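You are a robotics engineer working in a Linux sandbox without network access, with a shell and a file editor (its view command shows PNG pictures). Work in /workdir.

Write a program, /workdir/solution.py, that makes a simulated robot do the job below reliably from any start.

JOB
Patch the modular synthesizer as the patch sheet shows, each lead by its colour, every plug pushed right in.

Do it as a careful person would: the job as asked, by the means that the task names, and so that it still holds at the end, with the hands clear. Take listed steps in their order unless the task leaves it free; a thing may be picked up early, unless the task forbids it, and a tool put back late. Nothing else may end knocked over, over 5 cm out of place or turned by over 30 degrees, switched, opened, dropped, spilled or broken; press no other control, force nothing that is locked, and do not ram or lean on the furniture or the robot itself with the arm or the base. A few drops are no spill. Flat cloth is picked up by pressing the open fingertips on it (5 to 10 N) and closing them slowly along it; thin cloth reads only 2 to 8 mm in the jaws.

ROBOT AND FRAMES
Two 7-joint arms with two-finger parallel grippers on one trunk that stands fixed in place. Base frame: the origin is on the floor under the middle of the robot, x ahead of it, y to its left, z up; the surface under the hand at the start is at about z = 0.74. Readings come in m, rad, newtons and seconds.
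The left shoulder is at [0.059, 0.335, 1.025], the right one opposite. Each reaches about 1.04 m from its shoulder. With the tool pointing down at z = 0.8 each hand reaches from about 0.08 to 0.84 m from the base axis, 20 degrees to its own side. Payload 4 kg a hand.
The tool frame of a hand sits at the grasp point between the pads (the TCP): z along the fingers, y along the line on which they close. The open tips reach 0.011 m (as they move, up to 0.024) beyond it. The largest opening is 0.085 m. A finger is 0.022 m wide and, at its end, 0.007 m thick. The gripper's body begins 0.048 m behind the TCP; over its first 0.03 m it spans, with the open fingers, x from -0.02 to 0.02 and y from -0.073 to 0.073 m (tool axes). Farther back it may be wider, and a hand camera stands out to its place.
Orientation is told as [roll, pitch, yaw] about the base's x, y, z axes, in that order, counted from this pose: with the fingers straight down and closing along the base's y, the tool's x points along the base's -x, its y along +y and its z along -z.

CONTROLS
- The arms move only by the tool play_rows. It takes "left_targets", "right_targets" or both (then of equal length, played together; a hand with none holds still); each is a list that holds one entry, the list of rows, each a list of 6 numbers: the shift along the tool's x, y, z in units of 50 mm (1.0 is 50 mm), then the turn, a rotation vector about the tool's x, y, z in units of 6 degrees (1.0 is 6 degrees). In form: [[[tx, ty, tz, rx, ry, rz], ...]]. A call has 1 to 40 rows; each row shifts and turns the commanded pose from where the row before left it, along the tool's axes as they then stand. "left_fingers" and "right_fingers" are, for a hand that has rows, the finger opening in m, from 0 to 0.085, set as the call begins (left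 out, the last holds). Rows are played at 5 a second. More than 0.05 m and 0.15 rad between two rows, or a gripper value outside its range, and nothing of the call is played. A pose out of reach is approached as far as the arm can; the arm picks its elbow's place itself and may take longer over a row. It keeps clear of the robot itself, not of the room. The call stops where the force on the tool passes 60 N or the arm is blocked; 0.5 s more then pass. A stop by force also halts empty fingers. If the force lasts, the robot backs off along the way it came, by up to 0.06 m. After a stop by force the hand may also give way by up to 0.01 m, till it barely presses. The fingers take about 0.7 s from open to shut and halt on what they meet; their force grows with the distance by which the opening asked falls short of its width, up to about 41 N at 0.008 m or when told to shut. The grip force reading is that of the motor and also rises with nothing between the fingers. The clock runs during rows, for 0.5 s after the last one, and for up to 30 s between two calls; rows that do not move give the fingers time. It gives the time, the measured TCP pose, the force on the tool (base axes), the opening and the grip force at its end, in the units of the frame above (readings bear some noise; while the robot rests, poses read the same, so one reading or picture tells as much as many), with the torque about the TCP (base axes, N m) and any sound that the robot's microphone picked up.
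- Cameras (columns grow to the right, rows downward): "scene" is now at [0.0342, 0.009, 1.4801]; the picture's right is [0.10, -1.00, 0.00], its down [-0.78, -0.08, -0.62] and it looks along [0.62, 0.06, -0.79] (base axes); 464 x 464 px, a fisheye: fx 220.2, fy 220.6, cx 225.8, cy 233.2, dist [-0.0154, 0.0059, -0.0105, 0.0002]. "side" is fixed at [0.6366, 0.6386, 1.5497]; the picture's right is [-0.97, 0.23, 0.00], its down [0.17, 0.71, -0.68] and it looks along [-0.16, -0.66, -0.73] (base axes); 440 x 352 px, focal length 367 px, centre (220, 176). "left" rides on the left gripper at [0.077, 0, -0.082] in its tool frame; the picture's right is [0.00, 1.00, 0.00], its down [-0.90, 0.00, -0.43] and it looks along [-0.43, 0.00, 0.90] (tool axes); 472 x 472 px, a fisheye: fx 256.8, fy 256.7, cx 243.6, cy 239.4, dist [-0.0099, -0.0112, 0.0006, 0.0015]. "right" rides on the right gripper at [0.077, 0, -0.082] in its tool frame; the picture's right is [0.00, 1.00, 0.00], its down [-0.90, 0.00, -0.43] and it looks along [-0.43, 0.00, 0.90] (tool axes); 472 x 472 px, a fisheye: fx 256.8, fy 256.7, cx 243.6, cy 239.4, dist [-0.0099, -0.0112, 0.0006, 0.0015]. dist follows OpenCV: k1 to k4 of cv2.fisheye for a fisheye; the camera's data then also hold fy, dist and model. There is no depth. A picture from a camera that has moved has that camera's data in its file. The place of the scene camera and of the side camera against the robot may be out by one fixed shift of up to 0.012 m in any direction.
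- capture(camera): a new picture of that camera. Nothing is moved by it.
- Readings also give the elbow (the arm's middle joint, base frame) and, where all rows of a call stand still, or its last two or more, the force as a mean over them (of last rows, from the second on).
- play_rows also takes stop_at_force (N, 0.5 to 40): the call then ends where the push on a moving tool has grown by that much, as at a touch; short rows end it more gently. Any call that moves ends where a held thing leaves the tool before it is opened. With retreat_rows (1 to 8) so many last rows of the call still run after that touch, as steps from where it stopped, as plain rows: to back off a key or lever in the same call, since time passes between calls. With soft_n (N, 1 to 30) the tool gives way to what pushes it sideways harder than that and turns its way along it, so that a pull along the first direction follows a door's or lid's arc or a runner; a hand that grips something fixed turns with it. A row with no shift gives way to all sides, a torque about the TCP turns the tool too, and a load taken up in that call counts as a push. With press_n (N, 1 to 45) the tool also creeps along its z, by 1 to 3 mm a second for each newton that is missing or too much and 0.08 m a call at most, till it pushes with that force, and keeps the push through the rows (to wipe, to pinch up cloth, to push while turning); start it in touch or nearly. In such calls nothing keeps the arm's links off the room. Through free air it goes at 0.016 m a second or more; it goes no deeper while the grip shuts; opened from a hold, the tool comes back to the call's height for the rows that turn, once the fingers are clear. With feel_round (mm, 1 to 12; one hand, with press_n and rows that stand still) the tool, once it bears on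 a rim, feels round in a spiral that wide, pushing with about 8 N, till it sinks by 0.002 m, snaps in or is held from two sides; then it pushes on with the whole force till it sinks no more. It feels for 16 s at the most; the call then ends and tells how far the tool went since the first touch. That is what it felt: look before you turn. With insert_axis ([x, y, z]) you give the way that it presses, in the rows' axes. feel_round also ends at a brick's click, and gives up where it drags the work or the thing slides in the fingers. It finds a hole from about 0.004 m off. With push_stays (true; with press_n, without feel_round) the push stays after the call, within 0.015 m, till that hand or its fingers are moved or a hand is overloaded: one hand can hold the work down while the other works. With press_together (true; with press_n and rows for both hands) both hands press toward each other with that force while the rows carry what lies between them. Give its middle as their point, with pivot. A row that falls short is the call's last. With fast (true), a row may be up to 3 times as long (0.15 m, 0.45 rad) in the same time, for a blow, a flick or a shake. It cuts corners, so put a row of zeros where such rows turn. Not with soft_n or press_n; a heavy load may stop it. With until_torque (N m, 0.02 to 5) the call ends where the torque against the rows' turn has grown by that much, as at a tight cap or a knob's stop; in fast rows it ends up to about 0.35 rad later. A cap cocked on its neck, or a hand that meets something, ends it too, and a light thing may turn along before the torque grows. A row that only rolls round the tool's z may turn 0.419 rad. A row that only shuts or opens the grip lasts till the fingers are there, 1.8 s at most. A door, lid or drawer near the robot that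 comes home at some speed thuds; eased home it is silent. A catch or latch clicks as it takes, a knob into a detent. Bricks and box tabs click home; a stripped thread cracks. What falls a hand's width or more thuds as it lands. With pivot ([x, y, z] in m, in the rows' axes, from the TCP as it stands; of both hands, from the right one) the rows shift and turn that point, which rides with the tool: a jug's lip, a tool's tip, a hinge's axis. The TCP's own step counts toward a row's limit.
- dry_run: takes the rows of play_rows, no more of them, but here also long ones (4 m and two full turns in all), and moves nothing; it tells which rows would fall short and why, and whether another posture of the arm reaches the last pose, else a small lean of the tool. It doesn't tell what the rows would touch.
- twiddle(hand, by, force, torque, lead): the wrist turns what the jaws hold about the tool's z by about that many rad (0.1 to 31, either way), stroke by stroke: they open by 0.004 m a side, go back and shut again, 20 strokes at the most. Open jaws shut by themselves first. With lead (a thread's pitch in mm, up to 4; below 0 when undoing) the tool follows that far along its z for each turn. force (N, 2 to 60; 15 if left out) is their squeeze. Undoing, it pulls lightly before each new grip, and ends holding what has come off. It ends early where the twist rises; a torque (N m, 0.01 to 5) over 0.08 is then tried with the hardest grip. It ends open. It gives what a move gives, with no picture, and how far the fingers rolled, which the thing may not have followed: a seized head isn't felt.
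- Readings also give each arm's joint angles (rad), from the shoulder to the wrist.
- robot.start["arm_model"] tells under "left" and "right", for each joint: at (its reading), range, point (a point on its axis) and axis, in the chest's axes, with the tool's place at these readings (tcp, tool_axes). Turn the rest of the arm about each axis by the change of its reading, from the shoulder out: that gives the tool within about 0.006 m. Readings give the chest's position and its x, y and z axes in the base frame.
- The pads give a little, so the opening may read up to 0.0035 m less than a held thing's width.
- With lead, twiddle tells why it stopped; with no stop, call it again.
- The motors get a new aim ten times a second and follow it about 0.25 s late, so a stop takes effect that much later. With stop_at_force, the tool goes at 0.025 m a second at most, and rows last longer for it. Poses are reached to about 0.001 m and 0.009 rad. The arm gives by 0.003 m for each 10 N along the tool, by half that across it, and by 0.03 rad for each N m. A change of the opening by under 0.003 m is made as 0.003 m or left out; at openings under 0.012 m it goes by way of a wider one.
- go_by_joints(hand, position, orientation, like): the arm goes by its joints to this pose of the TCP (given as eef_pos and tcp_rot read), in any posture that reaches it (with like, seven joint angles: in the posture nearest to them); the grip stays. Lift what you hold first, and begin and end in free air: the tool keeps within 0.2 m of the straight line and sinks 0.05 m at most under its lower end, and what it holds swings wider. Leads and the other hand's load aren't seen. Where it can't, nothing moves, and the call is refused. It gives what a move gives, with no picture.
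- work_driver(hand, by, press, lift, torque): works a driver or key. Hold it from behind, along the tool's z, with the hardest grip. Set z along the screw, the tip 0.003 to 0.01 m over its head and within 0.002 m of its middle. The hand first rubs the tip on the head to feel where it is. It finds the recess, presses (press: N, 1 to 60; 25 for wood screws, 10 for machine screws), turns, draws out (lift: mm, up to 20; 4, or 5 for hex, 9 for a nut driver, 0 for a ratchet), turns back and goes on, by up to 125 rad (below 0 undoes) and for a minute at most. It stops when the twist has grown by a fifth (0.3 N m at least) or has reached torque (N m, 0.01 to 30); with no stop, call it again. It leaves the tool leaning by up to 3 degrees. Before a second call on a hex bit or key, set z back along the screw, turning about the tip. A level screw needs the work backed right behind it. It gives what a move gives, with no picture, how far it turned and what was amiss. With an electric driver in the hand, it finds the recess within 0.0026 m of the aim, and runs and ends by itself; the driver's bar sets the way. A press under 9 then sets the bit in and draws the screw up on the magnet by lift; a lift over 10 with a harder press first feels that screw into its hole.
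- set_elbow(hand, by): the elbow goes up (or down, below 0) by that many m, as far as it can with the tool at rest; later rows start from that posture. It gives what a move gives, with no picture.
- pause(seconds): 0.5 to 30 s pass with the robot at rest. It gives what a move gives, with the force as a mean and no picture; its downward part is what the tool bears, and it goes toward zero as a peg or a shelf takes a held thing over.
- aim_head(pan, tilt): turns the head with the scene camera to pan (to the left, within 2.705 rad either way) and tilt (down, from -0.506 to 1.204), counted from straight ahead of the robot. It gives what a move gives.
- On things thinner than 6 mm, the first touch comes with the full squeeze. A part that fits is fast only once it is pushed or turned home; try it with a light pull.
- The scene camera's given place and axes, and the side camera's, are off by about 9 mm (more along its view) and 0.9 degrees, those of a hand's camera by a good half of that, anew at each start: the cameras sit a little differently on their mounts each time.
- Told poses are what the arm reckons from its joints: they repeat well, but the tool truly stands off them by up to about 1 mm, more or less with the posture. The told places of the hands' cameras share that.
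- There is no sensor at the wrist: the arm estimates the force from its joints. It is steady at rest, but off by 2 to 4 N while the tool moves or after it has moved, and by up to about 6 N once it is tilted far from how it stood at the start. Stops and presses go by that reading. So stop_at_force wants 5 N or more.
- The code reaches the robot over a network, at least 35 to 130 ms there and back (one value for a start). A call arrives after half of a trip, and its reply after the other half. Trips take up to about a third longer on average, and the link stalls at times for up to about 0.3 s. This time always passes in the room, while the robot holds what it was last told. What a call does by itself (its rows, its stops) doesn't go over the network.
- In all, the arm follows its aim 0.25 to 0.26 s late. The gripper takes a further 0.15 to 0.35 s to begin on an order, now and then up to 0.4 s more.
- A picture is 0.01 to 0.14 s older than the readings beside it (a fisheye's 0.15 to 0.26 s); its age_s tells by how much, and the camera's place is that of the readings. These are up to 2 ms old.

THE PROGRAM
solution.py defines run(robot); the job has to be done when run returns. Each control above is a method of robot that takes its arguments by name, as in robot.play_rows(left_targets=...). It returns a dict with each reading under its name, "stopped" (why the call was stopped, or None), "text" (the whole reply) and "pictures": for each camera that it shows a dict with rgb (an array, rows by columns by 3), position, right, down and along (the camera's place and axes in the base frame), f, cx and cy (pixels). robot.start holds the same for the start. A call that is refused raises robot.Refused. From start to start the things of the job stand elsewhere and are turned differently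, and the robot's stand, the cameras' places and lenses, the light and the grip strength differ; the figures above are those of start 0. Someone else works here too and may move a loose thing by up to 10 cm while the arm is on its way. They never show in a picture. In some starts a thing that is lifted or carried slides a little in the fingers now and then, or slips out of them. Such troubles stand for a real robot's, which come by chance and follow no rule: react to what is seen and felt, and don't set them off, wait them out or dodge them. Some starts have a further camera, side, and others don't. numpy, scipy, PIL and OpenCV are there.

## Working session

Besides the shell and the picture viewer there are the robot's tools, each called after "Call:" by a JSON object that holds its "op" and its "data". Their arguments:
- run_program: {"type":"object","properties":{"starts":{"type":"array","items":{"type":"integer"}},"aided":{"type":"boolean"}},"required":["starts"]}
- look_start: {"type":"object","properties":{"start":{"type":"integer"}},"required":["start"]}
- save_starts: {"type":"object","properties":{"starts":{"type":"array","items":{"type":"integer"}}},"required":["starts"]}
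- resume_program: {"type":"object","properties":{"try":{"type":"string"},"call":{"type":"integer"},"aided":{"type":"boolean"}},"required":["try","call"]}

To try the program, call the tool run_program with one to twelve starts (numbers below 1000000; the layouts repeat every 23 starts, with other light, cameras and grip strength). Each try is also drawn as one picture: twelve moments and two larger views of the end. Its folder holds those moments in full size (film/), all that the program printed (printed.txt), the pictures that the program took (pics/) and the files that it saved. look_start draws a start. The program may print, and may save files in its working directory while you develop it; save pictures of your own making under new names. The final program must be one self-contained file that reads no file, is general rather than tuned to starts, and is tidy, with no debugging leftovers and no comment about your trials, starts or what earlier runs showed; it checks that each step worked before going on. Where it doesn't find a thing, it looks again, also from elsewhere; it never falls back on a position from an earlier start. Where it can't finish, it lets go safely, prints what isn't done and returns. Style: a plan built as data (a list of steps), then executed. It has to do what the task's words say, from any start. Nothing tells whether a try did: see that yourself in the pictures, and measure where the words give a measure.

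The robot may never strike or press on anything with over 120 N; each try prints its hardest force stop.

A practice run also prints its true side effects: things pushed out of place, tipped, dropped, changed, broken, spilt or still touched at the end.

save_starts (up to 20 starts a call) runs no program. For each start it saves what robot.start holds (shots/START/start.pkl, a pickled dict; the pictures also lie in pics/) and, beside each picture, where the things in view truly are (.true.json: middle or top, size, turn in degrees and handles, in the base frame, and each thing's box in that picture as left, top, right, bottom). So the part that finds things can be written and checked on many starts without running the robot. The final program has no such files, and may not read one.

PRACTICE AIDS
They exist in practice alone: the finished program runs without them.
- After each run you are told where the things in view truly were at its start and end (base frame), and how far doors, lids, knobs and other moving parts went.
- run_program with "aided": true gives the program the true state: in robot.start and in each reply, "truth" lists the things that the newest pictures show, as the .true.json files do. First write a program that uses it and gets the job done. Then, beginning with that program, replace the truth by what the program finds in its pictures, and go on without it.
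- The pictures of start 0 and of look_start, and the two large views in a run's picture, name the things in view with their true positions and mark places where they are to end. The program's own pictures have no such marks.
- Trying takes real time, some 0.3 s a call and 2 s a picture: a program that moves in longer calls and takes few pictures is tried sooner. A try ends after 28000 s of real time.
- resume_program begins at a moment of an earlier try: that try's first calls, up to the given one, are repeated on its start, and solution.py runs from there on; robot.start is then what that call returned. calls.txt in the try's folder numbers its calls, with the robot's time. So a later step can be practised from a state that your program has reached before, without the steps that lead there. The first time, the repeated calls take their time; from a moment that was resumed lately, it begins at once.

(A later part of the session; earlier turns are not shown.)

```bash
cd /workdir && ls -la . src && cat mk.sh && cat src/a_head.py src/b_panel.py src/c_sheet.py
```

```text
.:
total 164
drwxr-xr-x  8 agent agent  4096 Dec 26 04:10 .
drwxr-xr-x 22 root  root   4096 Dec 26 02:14 ..
-rw-r--r--  1 agent agent  2561 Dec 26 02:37 base.py
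-rw-r--r--  1 agent agent  1293 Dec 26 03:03 body.py
-rw-r--r--  1 agent agent  1830 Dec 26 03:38 dev.py
-rw-r--r--  1 agent agent  1606 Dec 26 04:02 exp1.py
-rw-r--r--  1 agent agent  1311 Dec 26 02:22 geo.py
-rw-r--r--  1 agent agent  1981 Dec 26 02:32 kin.py
-rw-r--r--  1 agent agent   606 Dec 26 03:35 lg.py
-rwxr-xr-x  1 agent agent   191 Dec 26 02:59 mk.sh
-rw-r--r--  1 agent agent   540 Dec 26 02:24 mont.py
drwxr-xr-x  2 agent agent  4096 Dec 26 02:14 pics
drwxr-xr-x 38 agent agent  4096 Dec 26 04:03 runs
drwxr-xr-x 25 agent agent  4096 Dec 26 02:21 shots
-rw-r--r--  1 agent agent 51483 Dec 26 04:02 solution.py
drwxr-xr-x  2 agent agent  4096 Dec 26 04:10 src
drwxr-xr-x  3 agent agent  4096 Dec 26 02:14 start0
-rw-r--r--  1 agent agent   447 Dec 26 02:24 t1.py
-rw-r--r--  1 agent agent   888 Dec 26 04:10 t10.py
-rw-r--r--  1 agent agent  2909 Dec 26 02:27 t2.py
-rw-r--r--  1 agent agent   927 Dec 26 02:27 t3.py
-rw-r--r--  1 agent agent   341 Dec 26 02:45 t4.py
-rw-r--r--  1 agent agent   386 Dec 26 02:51 t5.py
-rw-r--r--  1 agent agent  1111 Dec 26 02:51 t6.py
-rw-r--r--  1 agent agent  1727 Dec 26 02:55 t7.py
-rw-r--r--  1 agent agent   618 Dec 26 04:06 t8.py
-rw-r--r--  1 agent agent  2041 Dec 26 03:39 t9.py
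-rw-r--r--  1 agent agent   268 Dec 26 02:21 up.py
drwxr-xr-x  2 agent agent  4096 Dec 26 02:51 v

src:
total 84
drwxr-xr-x 2 agent agent  4096 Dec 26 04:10 .
drwxr-xr-x 8 agent agent  4096 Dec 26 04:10 ..
-rw-r--r-- 1 agent agent  6506 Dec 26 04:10 a_head.py
-rw-r--r-- 1 agent agent  5216 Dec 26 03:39 b_panel.py
-rw-r--r-- 1 agent agent  1849 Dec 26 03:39 c_sheet.py
-rw-r--r-- 1 agent agent 10920 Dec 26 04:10 d_plugs.py
-rw-r--r-- 1 agent agent  8902 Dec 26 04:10 e_hand.py
-rw-r--r-- 1 agent agent  5850 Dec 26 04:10 f_plan.py
-rw-r--r-- 1 agent agent 16737 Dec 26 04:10 g_job.py
-rw-r--r-- 1 agent agent  3674 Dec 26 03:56 z_debug.py
#!/bin/sh
# mk.sh [final]
cd /workdir; if [ "$1" = final ]; then cat src/[a-y]_*.py > solution.py; else cat src/[a-z]_*.py > solution.py; fi; python -c "import solution" && wc -l solution.py
"""Patch a modular synthesizer as its patch sheet shows."""
from dataclasses import dataclass
from functools import cache
from itertools import permutations, product

import cv2
import numpy as np
from scipy.optimize import least_squares
from scipy.spatial.transform import Rotation

HANDS = ("left", "right")
COLOURS = ("red", "yellow", "blue", "green", "orange", "white")

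# Lengths are in m and angles in degrees.  The bench frame has its origin on the
# table under the middle jack, x into the panel, y to the left and z up.
TABLE_Z = 0.74
JACK_PITCH, JACK_Z, JACK_NUT = 0.030, 0.108, 0.0015
PANEL_FACES = "LLDDDLBBLLDDDLL"     # face behind each jack: light, dark or blue
JACKS = len(PANEL_FACES)
PANEL_HALF, PANEL_TOP, CASE_DEPTH = 0.235, 0.140, 0.08
SHEET_FOOT, SHEET_UP = np.array([0.09, 0.0, 0.15]), np.array([0.362, 0.0, 0.932])

# A plug, from the middle of its square body: the body's front, the pin's tip and the end of the tail.
PLUG_HALF, BODY_HALF, PIN_TIP, TAIL = 0.006, 0.013, 0.028, 0.023

# The leads' colours as log ratios of red and of blue to green.
TINTS = {"red": (1.35, -0.1), "yellow": (0.2, -1.45), "blue": (-0.55, 0.6),
         "green": (-0.9, -0.68), "orange": (0.78, -1.2)}
WHITE_TINT = (0.03, -0.14)
GROUND_TINTS = ((0.38, -0.42), (-0.1, 0.25))    # the table and the dark faces

FINGER_TIP = 0.0235                 # how far the nearly shut fingers reach past the TCP
PAD_MARK = np.array([0.011, 0.0, -0.0145])     # where the camera sees the shut pads begin, in the tool frame
SHOULDER, WRIST, REACH = np.array([0.059, 0.335, 1.025]), 0.309, 0.705
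REST_JOINTS = np.array([-0.52, 0.32, -0.7, 1.57, -2.89, -1.13, -0.2])
GRASP_OPENING, RELEASE_OPENING = 0.024, 0.017
HOVER_Z, CARRY_Z = 0.168, 0.14      # the TCP and a carried plug clear the patched leads at these heights
HANG_X, HANG_Z = 0.075, 0.39        # a plug held this high lets the other hang free, so far behind it
LANDING_X = -0.085                  # where a hanging plug is laid down
# Where the pin is tried, in mm to the left and up from where the jack should be.
TAPS = ((0, 0), (0, -3), (0, 3), (0, -6), (0, 6), (2.5, -1.5), (-2.5, -1.5), (2.5, 1.5), (-2.5, 1.5))
ATTEMPTS = 10                       # for one lead


# ---------------------------------------------------------------- geometry

def turn(axis, degrees):
    return Rotation.from_euler(axis, degrees, degrees=True).as_matrix()


FINGERS_DOWN = np.diag([-1.0, 1.0, -1.0])


def tool_axes(tilt, yaw=0.0):
    """Tool axes with the fingers leaning forward by tilt and heading along yaw."""
    return turn("z", yaw) @ turn("y", -tilt) @ FINGERS_DOWN


def heading(yaw):
    return turn("z", yaw)[:, 0]


def yaw_of(vector):
    return np.degrees(np.arctan2(vector[1], vector[0]))


def pitch_of(pose):
    return -np.degrees(np.arcsin(np.clip(pose.R[2, 0], -1, 1)))


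def unit(vectors):
    return vectors / (np.linalg.norm(vectors, axis=-1, keepdims=True) + 1e-12)


def jack_y(jack):
    return ((JACKS - 1) / 2 - jack) * JACK_PITCH


def jack_place(jack):
    return np.array([0.0, jack_y(jack), JACK_Z])


@dataclass
class Pose:
    p: np.ndarray
    R: np.ndarray

    def __matmul__(self, other):
        return Pose(self.p + self.R @ other.p, self.R @ other.R)

    def __call__(self, points):
        return np.asarray(points) @ self.R.T + self.p

    def inverse(self):
        return Pose(-self.R.T @ self.p, self.R.T)

    def shifted(self, by):
        return Pose(self.p + np.asarray(by, float), self.R)


def pose_from(values):
    """Pose from a shift and a rotation vector."""
    return Pose(np.array(values[:3], float), Rotation.from_rotvec(values[3:6]).as_matrix())


def bench_pose(x, y, z, yaw):
    return Pose(np.array([x, y, z], float), turn("z", yaw))


@dataclass
class View:
    """A picture with its lens and its camera's pose (axes: right, down, along)."""
    rgb: np.ndarray
    lens: dict
    pose: Pose

    @classmethod
    def of(cls, picture):
        u, _, vt = np.linalg.svd(np.array([picture[k] for k in ("right", "down", "along")], float).T)
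        lens = {"f": np.array([picture["f"], picture.get("fy", picture["f"])]),
                "c": np.array([picture["cx"], picture["cy"]]), "dist": picture.get("dist")}
        return cls(np.asarray(picture["rgb"], np.float32), lens,
                   Pose(np.array(picture["position"], float), u @ vt))

    def placed(self, pose):
        return View(self.rgb, self.lens, pose)

    def _stretch(self, angle):
        return np.polyval([*self.lens["dist"][::-1], 1.0], angle * angle)

    def project(self, points):
        q = (np.asarray(points) - self.pose.p) @ self.pose.R
        if self.lens["dist"] is None:
            scale = 1 / np.maximum(q[..., 2], 1e-6)
        else:
            radius = np.hypot(q[..., 0], q[..., 1]) + 1e-12
            angle = np.arctan2(radius, q[..., 2])
            scale = angle * self._stretch(np.minimum(angle, 1.3)) / radius
        return q[..., :2] * scale[..., None] * self.lens["f"] + self.lens["c"]

    def rays(self, pixels):
        xy = (np.asarray(pixels, float) - self.lens["c"]) / self.lens["f"]
        radius = np.linalg.norm(xy, axis=-1, keepdims=True) + 1e-12
        angle = np.arctan(radius)
        if self.lens["dist"] is not None:
            for _ in range(6):
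                angle = radius / self._stretch(np.minimum(angle, 1.3))
        return np.concatenate([xy / radius * np.sin(angle), np.cos(angle)], -1) @ self.pose.R.T

    def at_height(self, pixels, z):
        rays = self.rays(pixels)
        return self.pose.p + rays * ((z - self.pose.p[2]) / np.minimum(rays[..., 2:], -1e-6))

    def sample(self, points, image=None):
        """The picture's values at a two-dimensional array of points."""
        pixels = self.project(points).astype(np.float32)
        return cv2.remap(self.rgb if image is None else image, pixels[..., 0], pixels[..., 1], cv2.INTER_LINEAR)


def patch_of_points(middle, right, down, half_width, half_height, step):
    """A grid of points in a plane, laid out like a picture."""
    nu, nv = round(half_width / step), round(half_height / step)
    u, v = np.meshgrid(np.arange(-nu, nu + 1) * step, np.arange(-nv, nv + 1) * step)
    return np.asarray(middle) + u[..., None] * np.asarray(right) + v[..., None] * np.asarray(down)


def correlation(samples, pattern):
    samples, pattern = samples - samples.mean(-1, keepdims=True), pattern - pattern.mean()
    return samples @ pattern / (np.linalg.norm(samples, axis=-1) * np.linalg.norm(pattern) + 1e-6)


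# ---------------------------------------------------------------- finding the panel

def find_panel(view):
    """The bench's rough pose from the panel's light, dark and blue faces, and a score up to 1."""
    red, green, blue = np.moveaxis(cv2.GaussianBlur(view.rgb, (0, 0), 0.8) + 8, -1, 0)
    blueness = np.log(blue / red)
    count, _, stats, middles = cv2.connectedComponentsWithStats(
        ((blueness > 0.45) & (blue > 35) & (blue > green)).astype(np.uint8))
    blobs = sorted(range(1, count), key=lambda k: -stats[k, cv2.CC_STAT_AREA])[:8]
    faces = np.repeat(list(PANEL_FACES), 6)
    marks = np.array([[0, jack_y(j) + dy, z] for j in range(JACKS)
                      for dy in (-0.009, 0.009) for z in (0.025, 0.070, 0.120)])
    blue_middle = marks[faces == "B"].mean(0)

    def best_of(xs, ys, yaws, anchor):
        found = []
        for yaw in yaws:
            places = np.array([[x, y, TABLE_Z] for x in xs for y in ys]) - turn("z", yaw) @ anchor
            points = places[:, None] + marks @ turn("z", yaw).T
            score = (0.7 * correlation(view.sample(points, np.log(red)), 1.0 * (faces == "L"))
                     + 0.3 * correlation(view.sample(points, blueness), 1.0 * (faces == "B")))
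            found.append((score.max(), *places[score.argmax(), :2], yaw))
        return max(found)

    best, wide, fine = (0.0, 0.7, 0.0, 0.0), np.arange(-0.04, 0.041, 0.008), np.arange(-0.016, 0.017, 0.002)
    for k in blobs:
        x, y, _ = view.at_height(middles[k], TABLE_Z + blue_middle[2])
        if 0.35 < np.hypot(x, y) < 1.2:
            best = max(best, best_of(x + wide, y + wide, np.arange(-75, 76, 3.0), blue_middle * [1, 1, 0]))
    score, x, y, yaw = best_of(best[1] + fine, best[2] + fine, best[3] + np.arange(-4, 4.1, 0.5), np.zeros(3))
    return bench_pose(x, y, TABLE_Z, yaw), score


def spot_jacks(view, reach, least=0.85):
    """The pixel of each jack seen within reach of where the view (in the bench frame) expects it."""
    step, size = 0.0004, 20
    radius = np.hypot(*np.mgrid[-size:size + 1, -size:size + 1]) * step
    red, found = np.ascontiguousarray(view.rgb[..., 0]), {}
    for jack, face in enumerate(PANEL_FACES):
        sight = jack_place(jack) - view.pose.p
        if sight[0] < 0.45 * np.linalg.norm(sight):
            continue
        look = np.select([radius < 0.002, radius < 0.0055], [0.1, 0.6], 1.0 if face == "L" else 0.2)
        blur = max(1.5, 0.8 * np.linalg.norm(sight) / view.lens["f"][0] / step)
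        half = reach + size * step
        points = patch_of_points(jack_place(jack), (0, -1, 0), (0, 0, -1), half, half, step)
        match = cv2.matchTemplate(view.sample(points, red), cv2.GaussianBlur(look.astype(np.float32), (0, 0), blur),
                                  cv2.TM_CCOEFF_NORMED)
        row, col = np.unravel_index(match.argmax(), match.shape)
        if match[row, col] > least and 0 < min(row, col) and max(row, col) < len(match) - 1:
            down, right = ((a - c) / (2 * (a - 2 * b + c)) for a, b, c in
                           (match[row - 1:row + 2, col], match[row, col - 1:col + 2]))
            found[jack] = view.project(points[row + size, col + size] - np.array([0, right, down]) * step)
    return found


def spot_pads(view):
    """The pixel of the mark at the root of the shut pads, in a view in the tool frame."""
    step = 0.0002
    y, z = np.moveaxis(patch_of_points((0, 0.009), (1, 0), (0, -1), 0.009, 0.013, step), -1, 0)
    look = cv2.GaussianBlur(((np.abs(y) > 0.0005) & (np.abs(y) < 0.0055) & (z > 0)).astype(np.float32), (0, 0), 2)
    points = patch_of_points(PAD_MARK + [0, 0, 0.009], (0, 1, 0), (0, 0, -1), 0.019, 0.025, step)
    match = cv2.matchTemplate(view.sample(points).min(-1), look, cv2.TM_CCOEFF_NORMED)
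    row, col = np.unravel_index(match.argmax(), match.shape)
    if match[row, col] < 0.75:
        return None
    return view.project(points[row + len(look) // 2, col + look.shape[1] // 2] - [0, 0, 0.009])


def calibrate(views, pads, bench, mount):
    """Fit the bench's pose and the camera's seat on its mount to the jacks in views (base frame) and the pads."""
    def unpack(x):
        return bench_pose(*x[:3] / 1000, x[3]), pose_from([*x[4:7] / 1000, *np.radians(x[7:])])

    def misses(x, seen):
        bench, mount = unpack(x)
        return np.concatenate([view.placed(view.pose @ mount).project(bench(jack_place(jack))) - pixel
                               for view, jacks in zip(views, seen) for jack, pixel in jacks.items()]
                              + [x[4:7] / 15, x[7:] / 2] + [[(x[2] - 1000 * TABLE_Z) / 2]] * 12
                              + [(pads.placed(pads.pose @ mount).project(PAD_MARK) - mark) / 2] * 30)

    mark = spot_pads(pads)
    x = np.r_[1000 * bench.p, yaw_of(bench.R[:, 0]), 1000 * mount.p, Rotation.from_matrix(mount.R).as_rotvec(True)]
    for reach in (0.012, 0.006, 0.003):
        seen = [spot_jacks(view.placed(bench.inverse() @ view.pose @ mount), reach) for view in views]
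        fit = least_squares(misses, x, args=(seen,), loss="cauchy", f_scale=reach * 150)
        x = fit.x
        bench, mount = unpack(x)
    return bench, mount, [len(jacks) for jacks in seen], np.median(np.abs(fit.fun))


# ---------------------------------------------------------------- reading the sheet

def read_sheet(view):
    """The two jacks of each colour, from the arcs of the sheet's diagram; None if they don't pair up."""
    step, down = 0.0005, -SHEET_UP
    flat = view.sample(patch_of_points(SHEET_FOOT + 0.045 * SHEET_UP, (0, -1, 0), down, 0.29, 0.05, step))
    rows, cols = np.mgrid[-16:17, -16:17]
    dot = cv2.GaussianBlur((np.hypot(rows, cols) > 10).astype(np.float32), (0, 0), 2.5)
    match = cv2.GaussianBlur(cv2.matchTemplate(np.ascontiguousarray(flat.min(-1)), dot, cv2.TM_CCOEFF_NORMED), (0, 0), 1.5)
    best, counts = (0.0,), np.arange(JACKS) - (JACKS - 1) / 2
    middles = np.mgrid[20:len(match) - 20, 470:match.shape[1] - 470].reshape(2, -1, 1)
    for pitch in np.arange(0.028, 0.032, 0.0001) / step:
        for slope in np.arange(-1.0, 1.1, 0.25):
            rows, cols = middles + np.round([counts * slope, counts * pitch]).astype(int)[:, None]
            score = match[rows, cols].mean(1)
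            best = max(best, (score.max(), *rows[score.argmax()] + 16, *cols[score.argmax()] + 16))
    if best[0] < 0.45:
        return None
    ends = {}
    for jack, (row, col) in enumerate(np.reshape(best[1:], (2, JACKS)).T.astype(int)):
        paper = np.median(flat[row - 34:row - 22, col - 28:col + 29].reshape(-1, 3), 0)
        above = flat[row - 16:row - 8, col - 2:col + 3].mean((0, 1)) / paper
        within = flat[row - 6:row - 1, col - 2:col + 3].mean() / paper.mean()
        tint = chroma(150 * above)
        if np.linalg.norm(tint) > 0.3:
            ends.setdefault(max(TINTS, key=lambda c: unit(TINTS[c]) @ tint), []).append(jack)
        elif within > 0.55:
            ends.setdefault("white", []).append(jack)
    return ends if set(ends) == set(COLOURS) and all(len(e) == 2 for e in ends.values()) else None
```

```bash
cd /workdir && cat src/d_plugs.py src/e_hand.py
```

```text
# ---------------------------------------------------------------- finding plugs

def chroma(rgb):
    """Log ratios of red and of blue to green."""
    logs = np.log(np.asarray(rgb) + 4)
    return logs[..., [0, 2]] - logs[..., 1:2]


def ramp(values, zero, one):
    return np.clip((values - zero) / (one - zero), 0, 1).astype(np.float32)


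def colour_maps(rgb):
    """For each lead, how surely each pixel has its colour (0 to 1)."""
    smooth = cv2.GaussianBlur(rgb, (0, 0), 0.6)
    tint, maps = chroma(smooth), {}
    lit = ramp(smooth.max(-1), 12, 22)
    for colour, pure in TINTS.items():
        ground = np.array([0.0, 0.05]) if colour == "blue" else np.array([0.18, -0.25])
        way, away = np.subtract(pure, ground), tint - ground
        along = away @ way / (way @ way)
        aside = np.abs(away @ [way[1], -way[0]]) / (way @ way) / np.maximum(along, 0.01)
        wide = 0.3 if colour in ("orange", "yellow") else 0.55
        maps[colour] = ramp(along, 0.22, 0.62) * ramp(aside, wide + 0.08, wide - 0.08) * lit
    blue = smooth[..., 2]
    around = np.maximum(cv2.medianBlur(blue.astype(np.uint8), 61), cv2.morphologyEx(blue, cv2.MORPH_OPEN, np.ones((27, 27)))) + 4
    maps["white"] = (ramp(np.log((blue + 4) / around), 0.3, 0.75)
                     * ramp(np.linalg.norm(tint - WHITE_TINT, axis=-1), 0.30, 0.18))
    return maps


@dataclass
class Sight:
    """A view in the bench frame, with the leads' colours and the pixels that tell anything."""
    view: View
    maps: dict
    clear: np.ndarray

    def evidence(self, colour):
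        """The colour's map, and the weight of each pixel: other leads may hide this one."""
        others = np.max([m for c, m in self.maps.items() if c != colour], 0)
        return self.maps[colour], self.clear * (1 - cv2.dilate(others, np.ones((2, 2))) * (1 - self.maps[colour]))


def corners(*spans):
    return np.array([[x, y, z] for x in spans[0] for y in spans[1] for z in spans[2]], float)


def rod(*rings):
    """Points round a rod along x, given as (x, radius) pairs."""
    return np.array([[x, r * np.cos(a), r * np.sin(a)] for x, r in rings for a in np.arange(8) * np.pi / 4])


def bevelled(half, bevel):
    return np.vstack([corners(*[(-h, h) for h in np.array(half) - bevel * (1 - np.eye(3)[k])]) for k in range(3)])


PLUG_PARTS = (bevelled((BODY_HALF, PLUG_HALF, PLUG_HALF), 0.0013),
              rod((-BODY_HALF, 0.0037), (-TAIL, 0.0028)), rod((-TAIL, 0.0018), (-TAIL - 0.007, 0.0018)))
PIN = rod((BODY_HALF + 0.002, 0.0018), (PIN_TIP, 0.0018))


def plug_pose(place, yaw, pitch=0.0, roll=0.0):
    """A plug's frame: the middle of its body, with x along the pin; pitch is nose down."""
    return Pose(np.array(place, float), Rotation.from_euler("xyz", [roll, pitch, yaw], degrees=True).as_matrix())


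def outside_plug(view, pose, pixels, parts=PLUG_PARTS):
    """How far each pixel lies outside the outline of a plug, in pixels."""
    distances = []
    for part in parts:
        points = view.project(pose(part))
        hull = points[cv2.convexHull(points.astype(np.float32), returnPoints=False)[:, 0]]
        normals = unit((np.roll(hull, -1, 0) - hull) @ [[0, -1], [1, 0]])
        distances.append((pixels @ normals.T - (hull * normals).sum(1)).max(1))
    return np.min(distances, 0)


def fit_outline(sights, colour, pose_of, start, prior):
    """Fit a plug's outline to its colour in the sights.  Gives the values fitted and each sight's overlap."""
    x = np.array([*start, 0.0])         # the last value is how far the colour bleeds, in pixels
    for softness, margin in ((1.0, 0.007), (0.4, 0.004)):
        windows = []
        for sight in sights:
            seen, weight = sight.evidence(colour)
            outline = sight.view.project(pose_of(x)(np.vstack([*PLUG_PARTS, PIN])))
            reach = margin * sight.view.lens["f"][0] / np.linalg.norm(pose_of(x).p - sight.view.pose.p)
            low = np.clip(outline.min(0) - reach, 0, np.array(seen.shape[::-1]) - 2).astype(int)
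            high = np.clip(outline.max(0) + reach, low + 1, np.array(seen.shape[::-1]) - 1).astype(int)
            pixels = np.mgrid[low[0]:high[0] + 1, low[1]:high[1] + 1].reshape(2, -1).T
            pixels = pixels[outside_plug(sight.view, pose_of(x), pixels, (*PLUG_PARTS, PIN)) < reach]
            if colour == "white":
                pixels = pixels[outside_plug(sight.view, pose_of(x), pixels, (PIN,)) > 1]
            windows.append((sight.view, pixels, seen[pixels[:, 1], pixels[:, 0]], weight[pixels[:, 1], pixels[:, 0]]))

        def drawn(x):
            pose = pose_of(x)
            return [0.5 - 0.5 * np.tanh((outside_plug(view, pose, pixels) - x[-1]) / (2 * softness))
                    for view, pixels, _, _ in windows]

        def misses(x):
            return np.concatenate([(d - seen) * weight for d, (_, _, seen, weight) in zip(drawn(x), windows)]
                                  + [prior(x), 3 * x[-1:]])

        x = least_squares(misses, x, xtol=1e-4, ftol=1e-3, max_nfev=15, x_scale="jac").x
    overlaps = [np.minimum(d, seen) @ weight / (np.maximum(d, seen) @ weight + 1e-6) if d @ weight > 0.5 * d.sum() > 0
                else np.nan for d, (_, _, seen, weight) in zip(drawn(x), windows)]
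    return x, np.array(overlaps)


# Probes for a quick comparison: along the plug, across it (both in mm), and whether its colour is due there.
PROBES = np.array([(s, t, 1) for s in (-10, -5, 0, 5, 10) for t in (-3.5, 3.5)]
                  + [(s, 0, 1.5) for s in (-16, -20, -24, -28, -32)]
                  + [(s, t, -1) for s in (-10, 0, 10) for t in (-10, 10)]
                  + [(s, t, -0.7) for s in (-24, -30) for t in (-7, 7)] + [(s, 0, -1.5) for s in (21, 25, 29)])


def quick_scores(sights, colour, places, axes):
    """How well plugs at these places, with their pins along these axes, agree with the sights."""
    total = 0.0
    for sight in sights:
        seen, weight = sight.evidence(colour)
        across = unit(np.cross(places - sight.view.pose.p, axes))
        points = places[:, None] + (axes[:, None] * PROBES[:, :1] + across[:, None] * PROBES[:, 1:2]) / 1000
        total = total + sight.view.sample(points, cv2.GaussianBlur((seen - 0.35) * weight, (0, 0), 0.8)) @ PROBES[:, 2]
    return total / len(sights) / PROBES[:, 2].clip(0).sum()


@dataclass
class Plug:
    pose: Pose
    overlap: float          # how well its outline fits what is seen, from 0 to 1
    crowded: bool = False   # whether a cable lies right beside it


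def thick_spots(sight, colour, near, radius):
    """Places on the table where the colour shows thicker than a cable."""
    points = patch_of_points([*near[:2], PLUG_HALF], (0, 1, 0), (1, 0, 0), radius, min(radius, 0.25), 0.001)
    seen, weight = (sight.view.sample(points, m) for m in sight.evidence(colour))
    fill = cv2.GaussianBlur(seen * weight, (0, 0), 4) / (cv2.GaussianBlur(weight, (0, 0), 4) + 0.1)
    spots = []
    while len(spots) < 6 and fill.max() > 0.45:
        row, col = np.unravel_index(fill.argmax(), fill.shape)
        spots.append(points[row, col])
        cv2.circle(fill, (int(col), int(row)), 16, 0, -1)
    return spots


def fit_plug(sights, colour, spot):
    """The plug that the first sight shows over this spot of the table; one sight alone takes it to lie flat."""
    eye, stereo = sights[0].view.pose.p, len(sights) > 1
    heights = np.arange(PLUG_HALF, 0.11, 0.004) if stereo else [PLUG_HALF]
    pitches = (0, -20, 20, -40, 40, 60, 80) if stereo else (0,)
    guesses = np.array([[*(spot + (eye - spot) * (z - spot[2]) / (eye[2] - spot[2])), yaw, pitch]
                        for z in heights for pitch in pitches for yaw in range(-180, 180, 12)
                        if z >= PLUG_HALF + 0.02 * abs(np.sin(np.radians(pitch))) - 0.005])
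    axes = Rotation.from_euler("zy", guesses[:, 3:5] * [-1, -1], degrees=True).as_matrix()[:, 0]
    scores = quick_scores(sights, colour, guesses[:, :3], axes) - 0.3 * guesses[:, 2]
    first = scores.argmax()
    second = np.where(axes @ axes[first] < 0, scores, -1).argmax()

    def pose_of(x):
        return plug_pose(x[:3] / 1000, *x[3:6])

    def prior(x):
        off = np.array([(x[2] - 1000 * PLUG_HALF) / 1.0, x[4] / 3, x[5] / 6])
        return np.sign(off) * np.sqrt(np.log1p(off * off)) if stereo else 10 * off

    found = []
    for k in (first, second):
        if scores[k] > scores[first] - 0.15:
            x, overlaps = fit_outline(sights, colour, pose_of, [*1000 * guesses[k, :3], *guesses[k, 3:], 0], prior)
            found.append(Plug(pose_of(x), np.nan_to_num(overlaps, nan=0.6).min() if np.isfinite(overlaps[0]) else 0.0))
    return max(found, key=lambda plug: plug.overlap)


def distinct(plugs, apart):
    """The plugs that fit well enough, the best first, without those seen twice."""
    kept = []
    for plug in sorted(plugs, key=lambda plug: -plug.overlap):
        if plug.overlap > 0.58 and all(np.linalg.norm(plug.pose.p - other.pose.p) > apart for other in kept):
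            kept.append(plug)
    return kept


def find_plugs(sights, colour, near=(-0.15, 0.0), radius=0.5):
    """The plugs of a colour round a place on the table, the best seen first."""
    plugs = []
    for first, sight in enumerate(sights):
        for spot in thick_spots(sight, colour, near, radius):
            if all(np.linalg.norm(sight.view.at_height(sight.view.project(plug.pose.p), PLUG_HALF) - spot) > 0.02
                   for plug in plugs if plug.overlap > 0.75):
                plugs.append(fit_plug(sights[first:] + sights[:first], colour, spot))
    return distinct(plugs, 0.011)


def settled(plug, sights):
    """The plug as it is to be gripped: flat on the table if it is nearly so, and with a note of cables beside it."""
    pose = plug.pose
    if pose.p[2] < PLUG_HALF + 0.004 and abs(pitch_of(pose) + 2) < 4:
        pose = plug_pose([*pose.p[:2], PLUG_HALF], yaw_of(pose.R[:, 0]))
    zone = patch_of_points((-0.005, 0, 0), (0, 1, 0), (1, 0, 0), 0.02, 0.008, 0.001)
    zone = plug_pose([*pose.p[:2], 0.002], yaw_of(pose.R[:, 0]))(zone[:, np.abs(zone[0, :, 1]) > 0.0085])
    seen = np.min([sight.view.sample(zone, np.max(list(sight.maps.values()), 0)) for sight in sights], 0)
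    return Plug(pose, plug.overlap, (seen > 0.5).sum() > 8)


# Rows of points across a plug, where its colour shows when it is held and when it is seated.
HELD_SPOTS = np.array([[(x, y, 0.002) for y in (-0.001, 0, 0.001)] for x in np.linspace(-0.028, -0.014, 8)])
SEATED_SPOTS = np.array([[(x, y, 0.002) for y in (-0.0015, 0, 0.0015)] for x in np.linspace(-0.028, 0.004, 16)])


def share_of(view, colour, rows):
    """The share of the rows of points in which a view shows a colour."""
    rgb, tints = view.sample(rows), np.array([*TINTS.values(), WHITE_TINT, *GROUND_TINTS])
    nearest = np.linalg.norm(chroma(rgb)[..., None, :] - tints, axis=-1).argmin(-1)
    return (nearest == COLOURS.index(colour)).any(1).mean()

# ---------------------------------------------------------------- the hand's shape and what it must not touch

def hand_boxes(opening):
    """Boxes round the gripper and the wrist in the tool frame, as spans along x, y and z."""
    w, tip = opening / 2, FINGER_TIP - 0.0125 * (opening / 0.085) ** 2.5
    side = [((-0.011, 0.011), (w, w + 0.0075), (tip - 0.04, tip)),
            ((-0.011, 0.011), (w, w + 0.014), (tip - 0.04, tip - 0.005)),
            ((-0.02, 0.02), (w, w + 0.024), (tip - 0.05, tip - 0.036)),
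            ((-0.02, 0.02), (0.0, 0.046 + 0.6 * w), (-0.05, tip - 0.048))]
    return np.array(side + [(x, (-y[1], -y[0]), z) for x, y, z in side] + [
        ((-0.022, 0.022), (-0.07, 0.07), (-0.1, -0.045)), ((-0.042, 0.042), (-0.042, 0.042), (-0.35, -0.08)),
        ((-0.06, 0.0), (-0.03, 0.03), (-0.127, -0.081)), ((0.04, 0.102), (-0.025, 0.025), (-0.122, -0.078)),
        ((0.0, 0.082), (-0.062, 0.062), (-0.192, -0.138))])


def fill_outline(mask, view, points, margin=2):
    hull = cv2.convexHull(np.round(view.project(points)).astype(np.int32))
    cv2.fillConvexPoly(mask, hull, 0)
    cv2.polylines(mask, [hull], True, 0, 2 * margin + 1)


def sight_of(view, tool, opening):
    """A hand camera's sight of the table: the fingers, the case and the rim of the lens tell nothing."""
    rows, cols = np.indices(view.rgb.shape[:2])
    pixels = np.stack([cols, rows], -1)
    x, y, _ = np.moveaxis(view.at_height(pixels, PLUG_HALF), -1, 0)
    clear = (((x < 0) | (np.abs(y) > PANEL_HALF + 0.03)) & (x < 0.08) & (x > -0.42)
             & (np.linalg.norm((pixels - view.lens["c"]) / view.lens["f"], axis=-1) < 1.0)).astype(np.float32)
    for side in (-PANEL_HALF, PANEL_HALF):
        fill_outline(clear, view, corners((0, CASE_DEPTH), (0.8 * side, side), (0, PANEL_TOP)))
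    for box in hand_boxes(opening)[:9]:
        fill_outline(clear, view, tool(corners(*box)))
    return Sight(view, colour_maps(view.rgb), clear)


def grid(*spans, step=0.01):
    return corners(*[np.linspace(low, high, 1 + int(np.ceil((high - low) / step))) for low, high in spans])


CASE_POINTS = np.vstack([
    grid((0, 0), (-PANEL_HALF, PANEL_HALF), (0, PANEL_TOP)),
    grid((-0.012, -0.012), (-0.22, 0.22), (0.018, 0.062)),                          # the knobs
    grid((0, CASE_DEPTH), (-PANEL_HALF, PANEL_HALF), (PANEL_TOP, PANEL_TOP)),
    *[grid((0, CASE_DEPTH), (side, side), (0, PANEL_TOP)) for side in (-PANEL_HALF, PANEL_HALF)],
    patch_of_points(SHEET_FOOT + 0.145 * SHEET_UP - [0.01, 0, 0], (0, 1, 0), SHEET_UP, 0.25, 0.15, 0.02).reshape(-1, 3)])


def seated_points(jacks):
    """Points on the skin of the plugs that sit in these jacks."""
    skin = corners((-0.013, -0.026, -0.037), (-PLUG_HALF, PLUG_HALF), (-PLUG_HALF, PLUG_HALF))
    return np.vstack([np.zeros((0, 3))] + [jack_place(jack) + skin for jack in jacks])


def clearance(tool, opening, points):
    """The least distance between the hand and any of the points."""
    local = tool.inverse()(points)
    local = local[(np.abs(local[:, :2]).max(1) < 0.15) & (local[:, 2] < 0.07)][:, None]
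    boxes = hand_boxes(opening)
    gaps = np.maximum(np.maximum(boxes[..., 0] - local, local - boxes[..., 1]), 0)
    return np.linalg.norm(gaps, axis=-1).min(initial=0.04)


def lowest(tool, opening):
    """The height of the hand's lowest corner."""
    return tool.p[2] + (hand_boxes(opening) * tool.R[2][:, None]).min(-1).sum(-1).min()


# ---------------------------------------------------------------- driving an arm

class Trouble(Exception):
    """A step did not work out."""


class Hand:
    """One arm with its camera.  Poses are in the bench frame as this arm reckons it."""

    def __init__(self, rig, name, bench):
        self.rig, self.name, self.bench = rig, name, bench
        self.side = 1 if name == "left" else -1
        self.mount, self.ready = pose_from(np.zeros(6)), False

    def reading(self, what):
        return self.rig.last[f"{self.name}_{what}"]

    @property
    def opening(self):
        return self.reading("gripper_width")

    @property
    def holds_plug(self):
        return abs(self.opening - 2 * PLUG_HALF) < 0.0015

    @property
    def pose(self):
        axes = Rotation.from_euler("xyz", self.reading("tcp_rot")).as_matrix() @ FINGERS_DOWN
        return self.bench.inverse() @ Pose(np.array(self.reading("eef_pos"), float), axes)

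    @property
    def shoulder(self):
        return self.bench.inverse()(SHOULDER * [1, self.side, 1])

    def strain(self, pose):
        """How far the wrist would be too far from the shoulder (above 0) or too near it (below 0)."""
        x, y, rise = pose([0, 0, -WRIST]) - self.shoulder
        out = np.hypot(x, y)
        return out - np.clip(out, 0.25 + 0.4 * max(rise, 0), np.sqrt(max(REACH ** 2 - rise ** 2, 0)))

    def reaches(self, *poses):
        return not any(self.strain(pose) for pose in poses)

    def within_reach(self, pose):
        """The pose, shifted toward or away from the shoulder as far as need be."""
        return pose.shifted(-self.strain(pose) * unit((pose([0, 0, -WRIST]) - self.shoulder) * [1, 1, 0]))

    def go(self, *path, step=0.04, still=1, fingers=None, **options):
        """Move along straight lines through the poses, by step a row.  Gives the reply."""
        rows, at = [], self.pose
        for goal in path:
            spin = Rotation.from_matrix(at.R.T @ goal.R).as_rotvec()
            count = int(np.ceil(max(np.linalg.norm(goal.p - at.p) / step, np.linalg.norm(spin) / 0.13, 1)))
            for k in range(count):
                axes = at.R @ Rotation.from_rotvec(spin * k / count).as_matrix()
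                rows.append([*(goal.p - at.p) @ axes / count / 0.05, *np.degrees(spin) / count / 6])
            at = goal
        rows = np.array(rows + [[0] * 6] * still, float).tolist()
        if fingers is not None:
            options[f"{self.name}_fingers"] = fingers
        for first in range(0, len(rows), 40):
            reply = self.rig.call("play_rows", **{f"{self.name}_targets": [rows[first:first + 40]]}, **options)
            if reply["stopped"]:
                break
        return reply

    def travel(self, *path, **options):
        """Move through free air and make sure of arriving."""
        stopped = self.go(*path, **options)["stopped"]
        if stopped or np.linalg.norm(self.pose.p - path[-1].p) > 0.012:
            raise Trouble(f"the {self.name} hand did not get where it was sent")

    def settle(self, goal):
        """Take out what is left of the last move's error."""
        for _ in range(2):
            miss = goal.inverse() @ self.pose
            if np.linalg.norm(miss.p) < 0.0006 and Rotation.from_matrix(miss.R).magnitude() < 0.008:
                break
            self.go(goal)

    def grip(self, opening):
        self.go(fingers=opening, still=4)

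    def capture(self):
        return View.of(self.rig.call("capture", camera=self.name)["pictures"][self.name])

    def in_bench(self, view):
        return view.placed(self.bench.inverse() @ view.pose @ self.mount)

    def look(self):
        view = self.in_bench(self.capture())
        return sight_of(view, self.pose, self.opening)

    def rest(self, by_joints=False):
        """Go aside, clear of the work.  By joints, the arm also takes the posture that lets it head to either side."""
        for swing in (25, 0, 50, -25):
            place = SHOULDER * [1, self.side, 1] + 0.47 * heading(swing * self.side) + [0, 0, 0.025]
            pose = self.bench.inverse() @ Pose(place, tool_axes(12, swing * self.side))
            if np.linalg.norm(CASE_POINTS - pose.p, axis=1).min() < 0.25:
                continue
            if not by_joints:
                return self.travel(pose, still=0)
            try:
                return self.rig.call("go_by_joints", hand=self.name, position=place.tolist(),
                                     orientation=np.radians([0, -12, swing * self.side]).tolist(),
                                     like=(REST_JOINTS - np.radians(swing) * np.eye(7)[0]).tolist())
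            except Trouble as trouble:
                print(trouble)
        raise Trouble(f"the {self.name} arm finds no way to its resting place")


class Rig:
    """The robot with its latest readings."""

    def __init__(self, robot):
        self.robot, self.last, self.sounds = robot, dict(robot.start), []

    def call(self, control, **arguments):
        try:
            reply = getattr(self.robot, control)(**arguments)
        except self.robot.Refused as refusal:
            raise Trouble(f"{control} was refused: {refusal}") from refusal
        self.last.update(reply)
        self.sounds.append(str(reply.get("heard")))
        return reply

    def heard(self, sound):
        return any(sound in heard for heard in self.sounds)

    def forget(self, sound):
        self.sounds = [heard.replace(sound, "") for heard in self.sounds]
```

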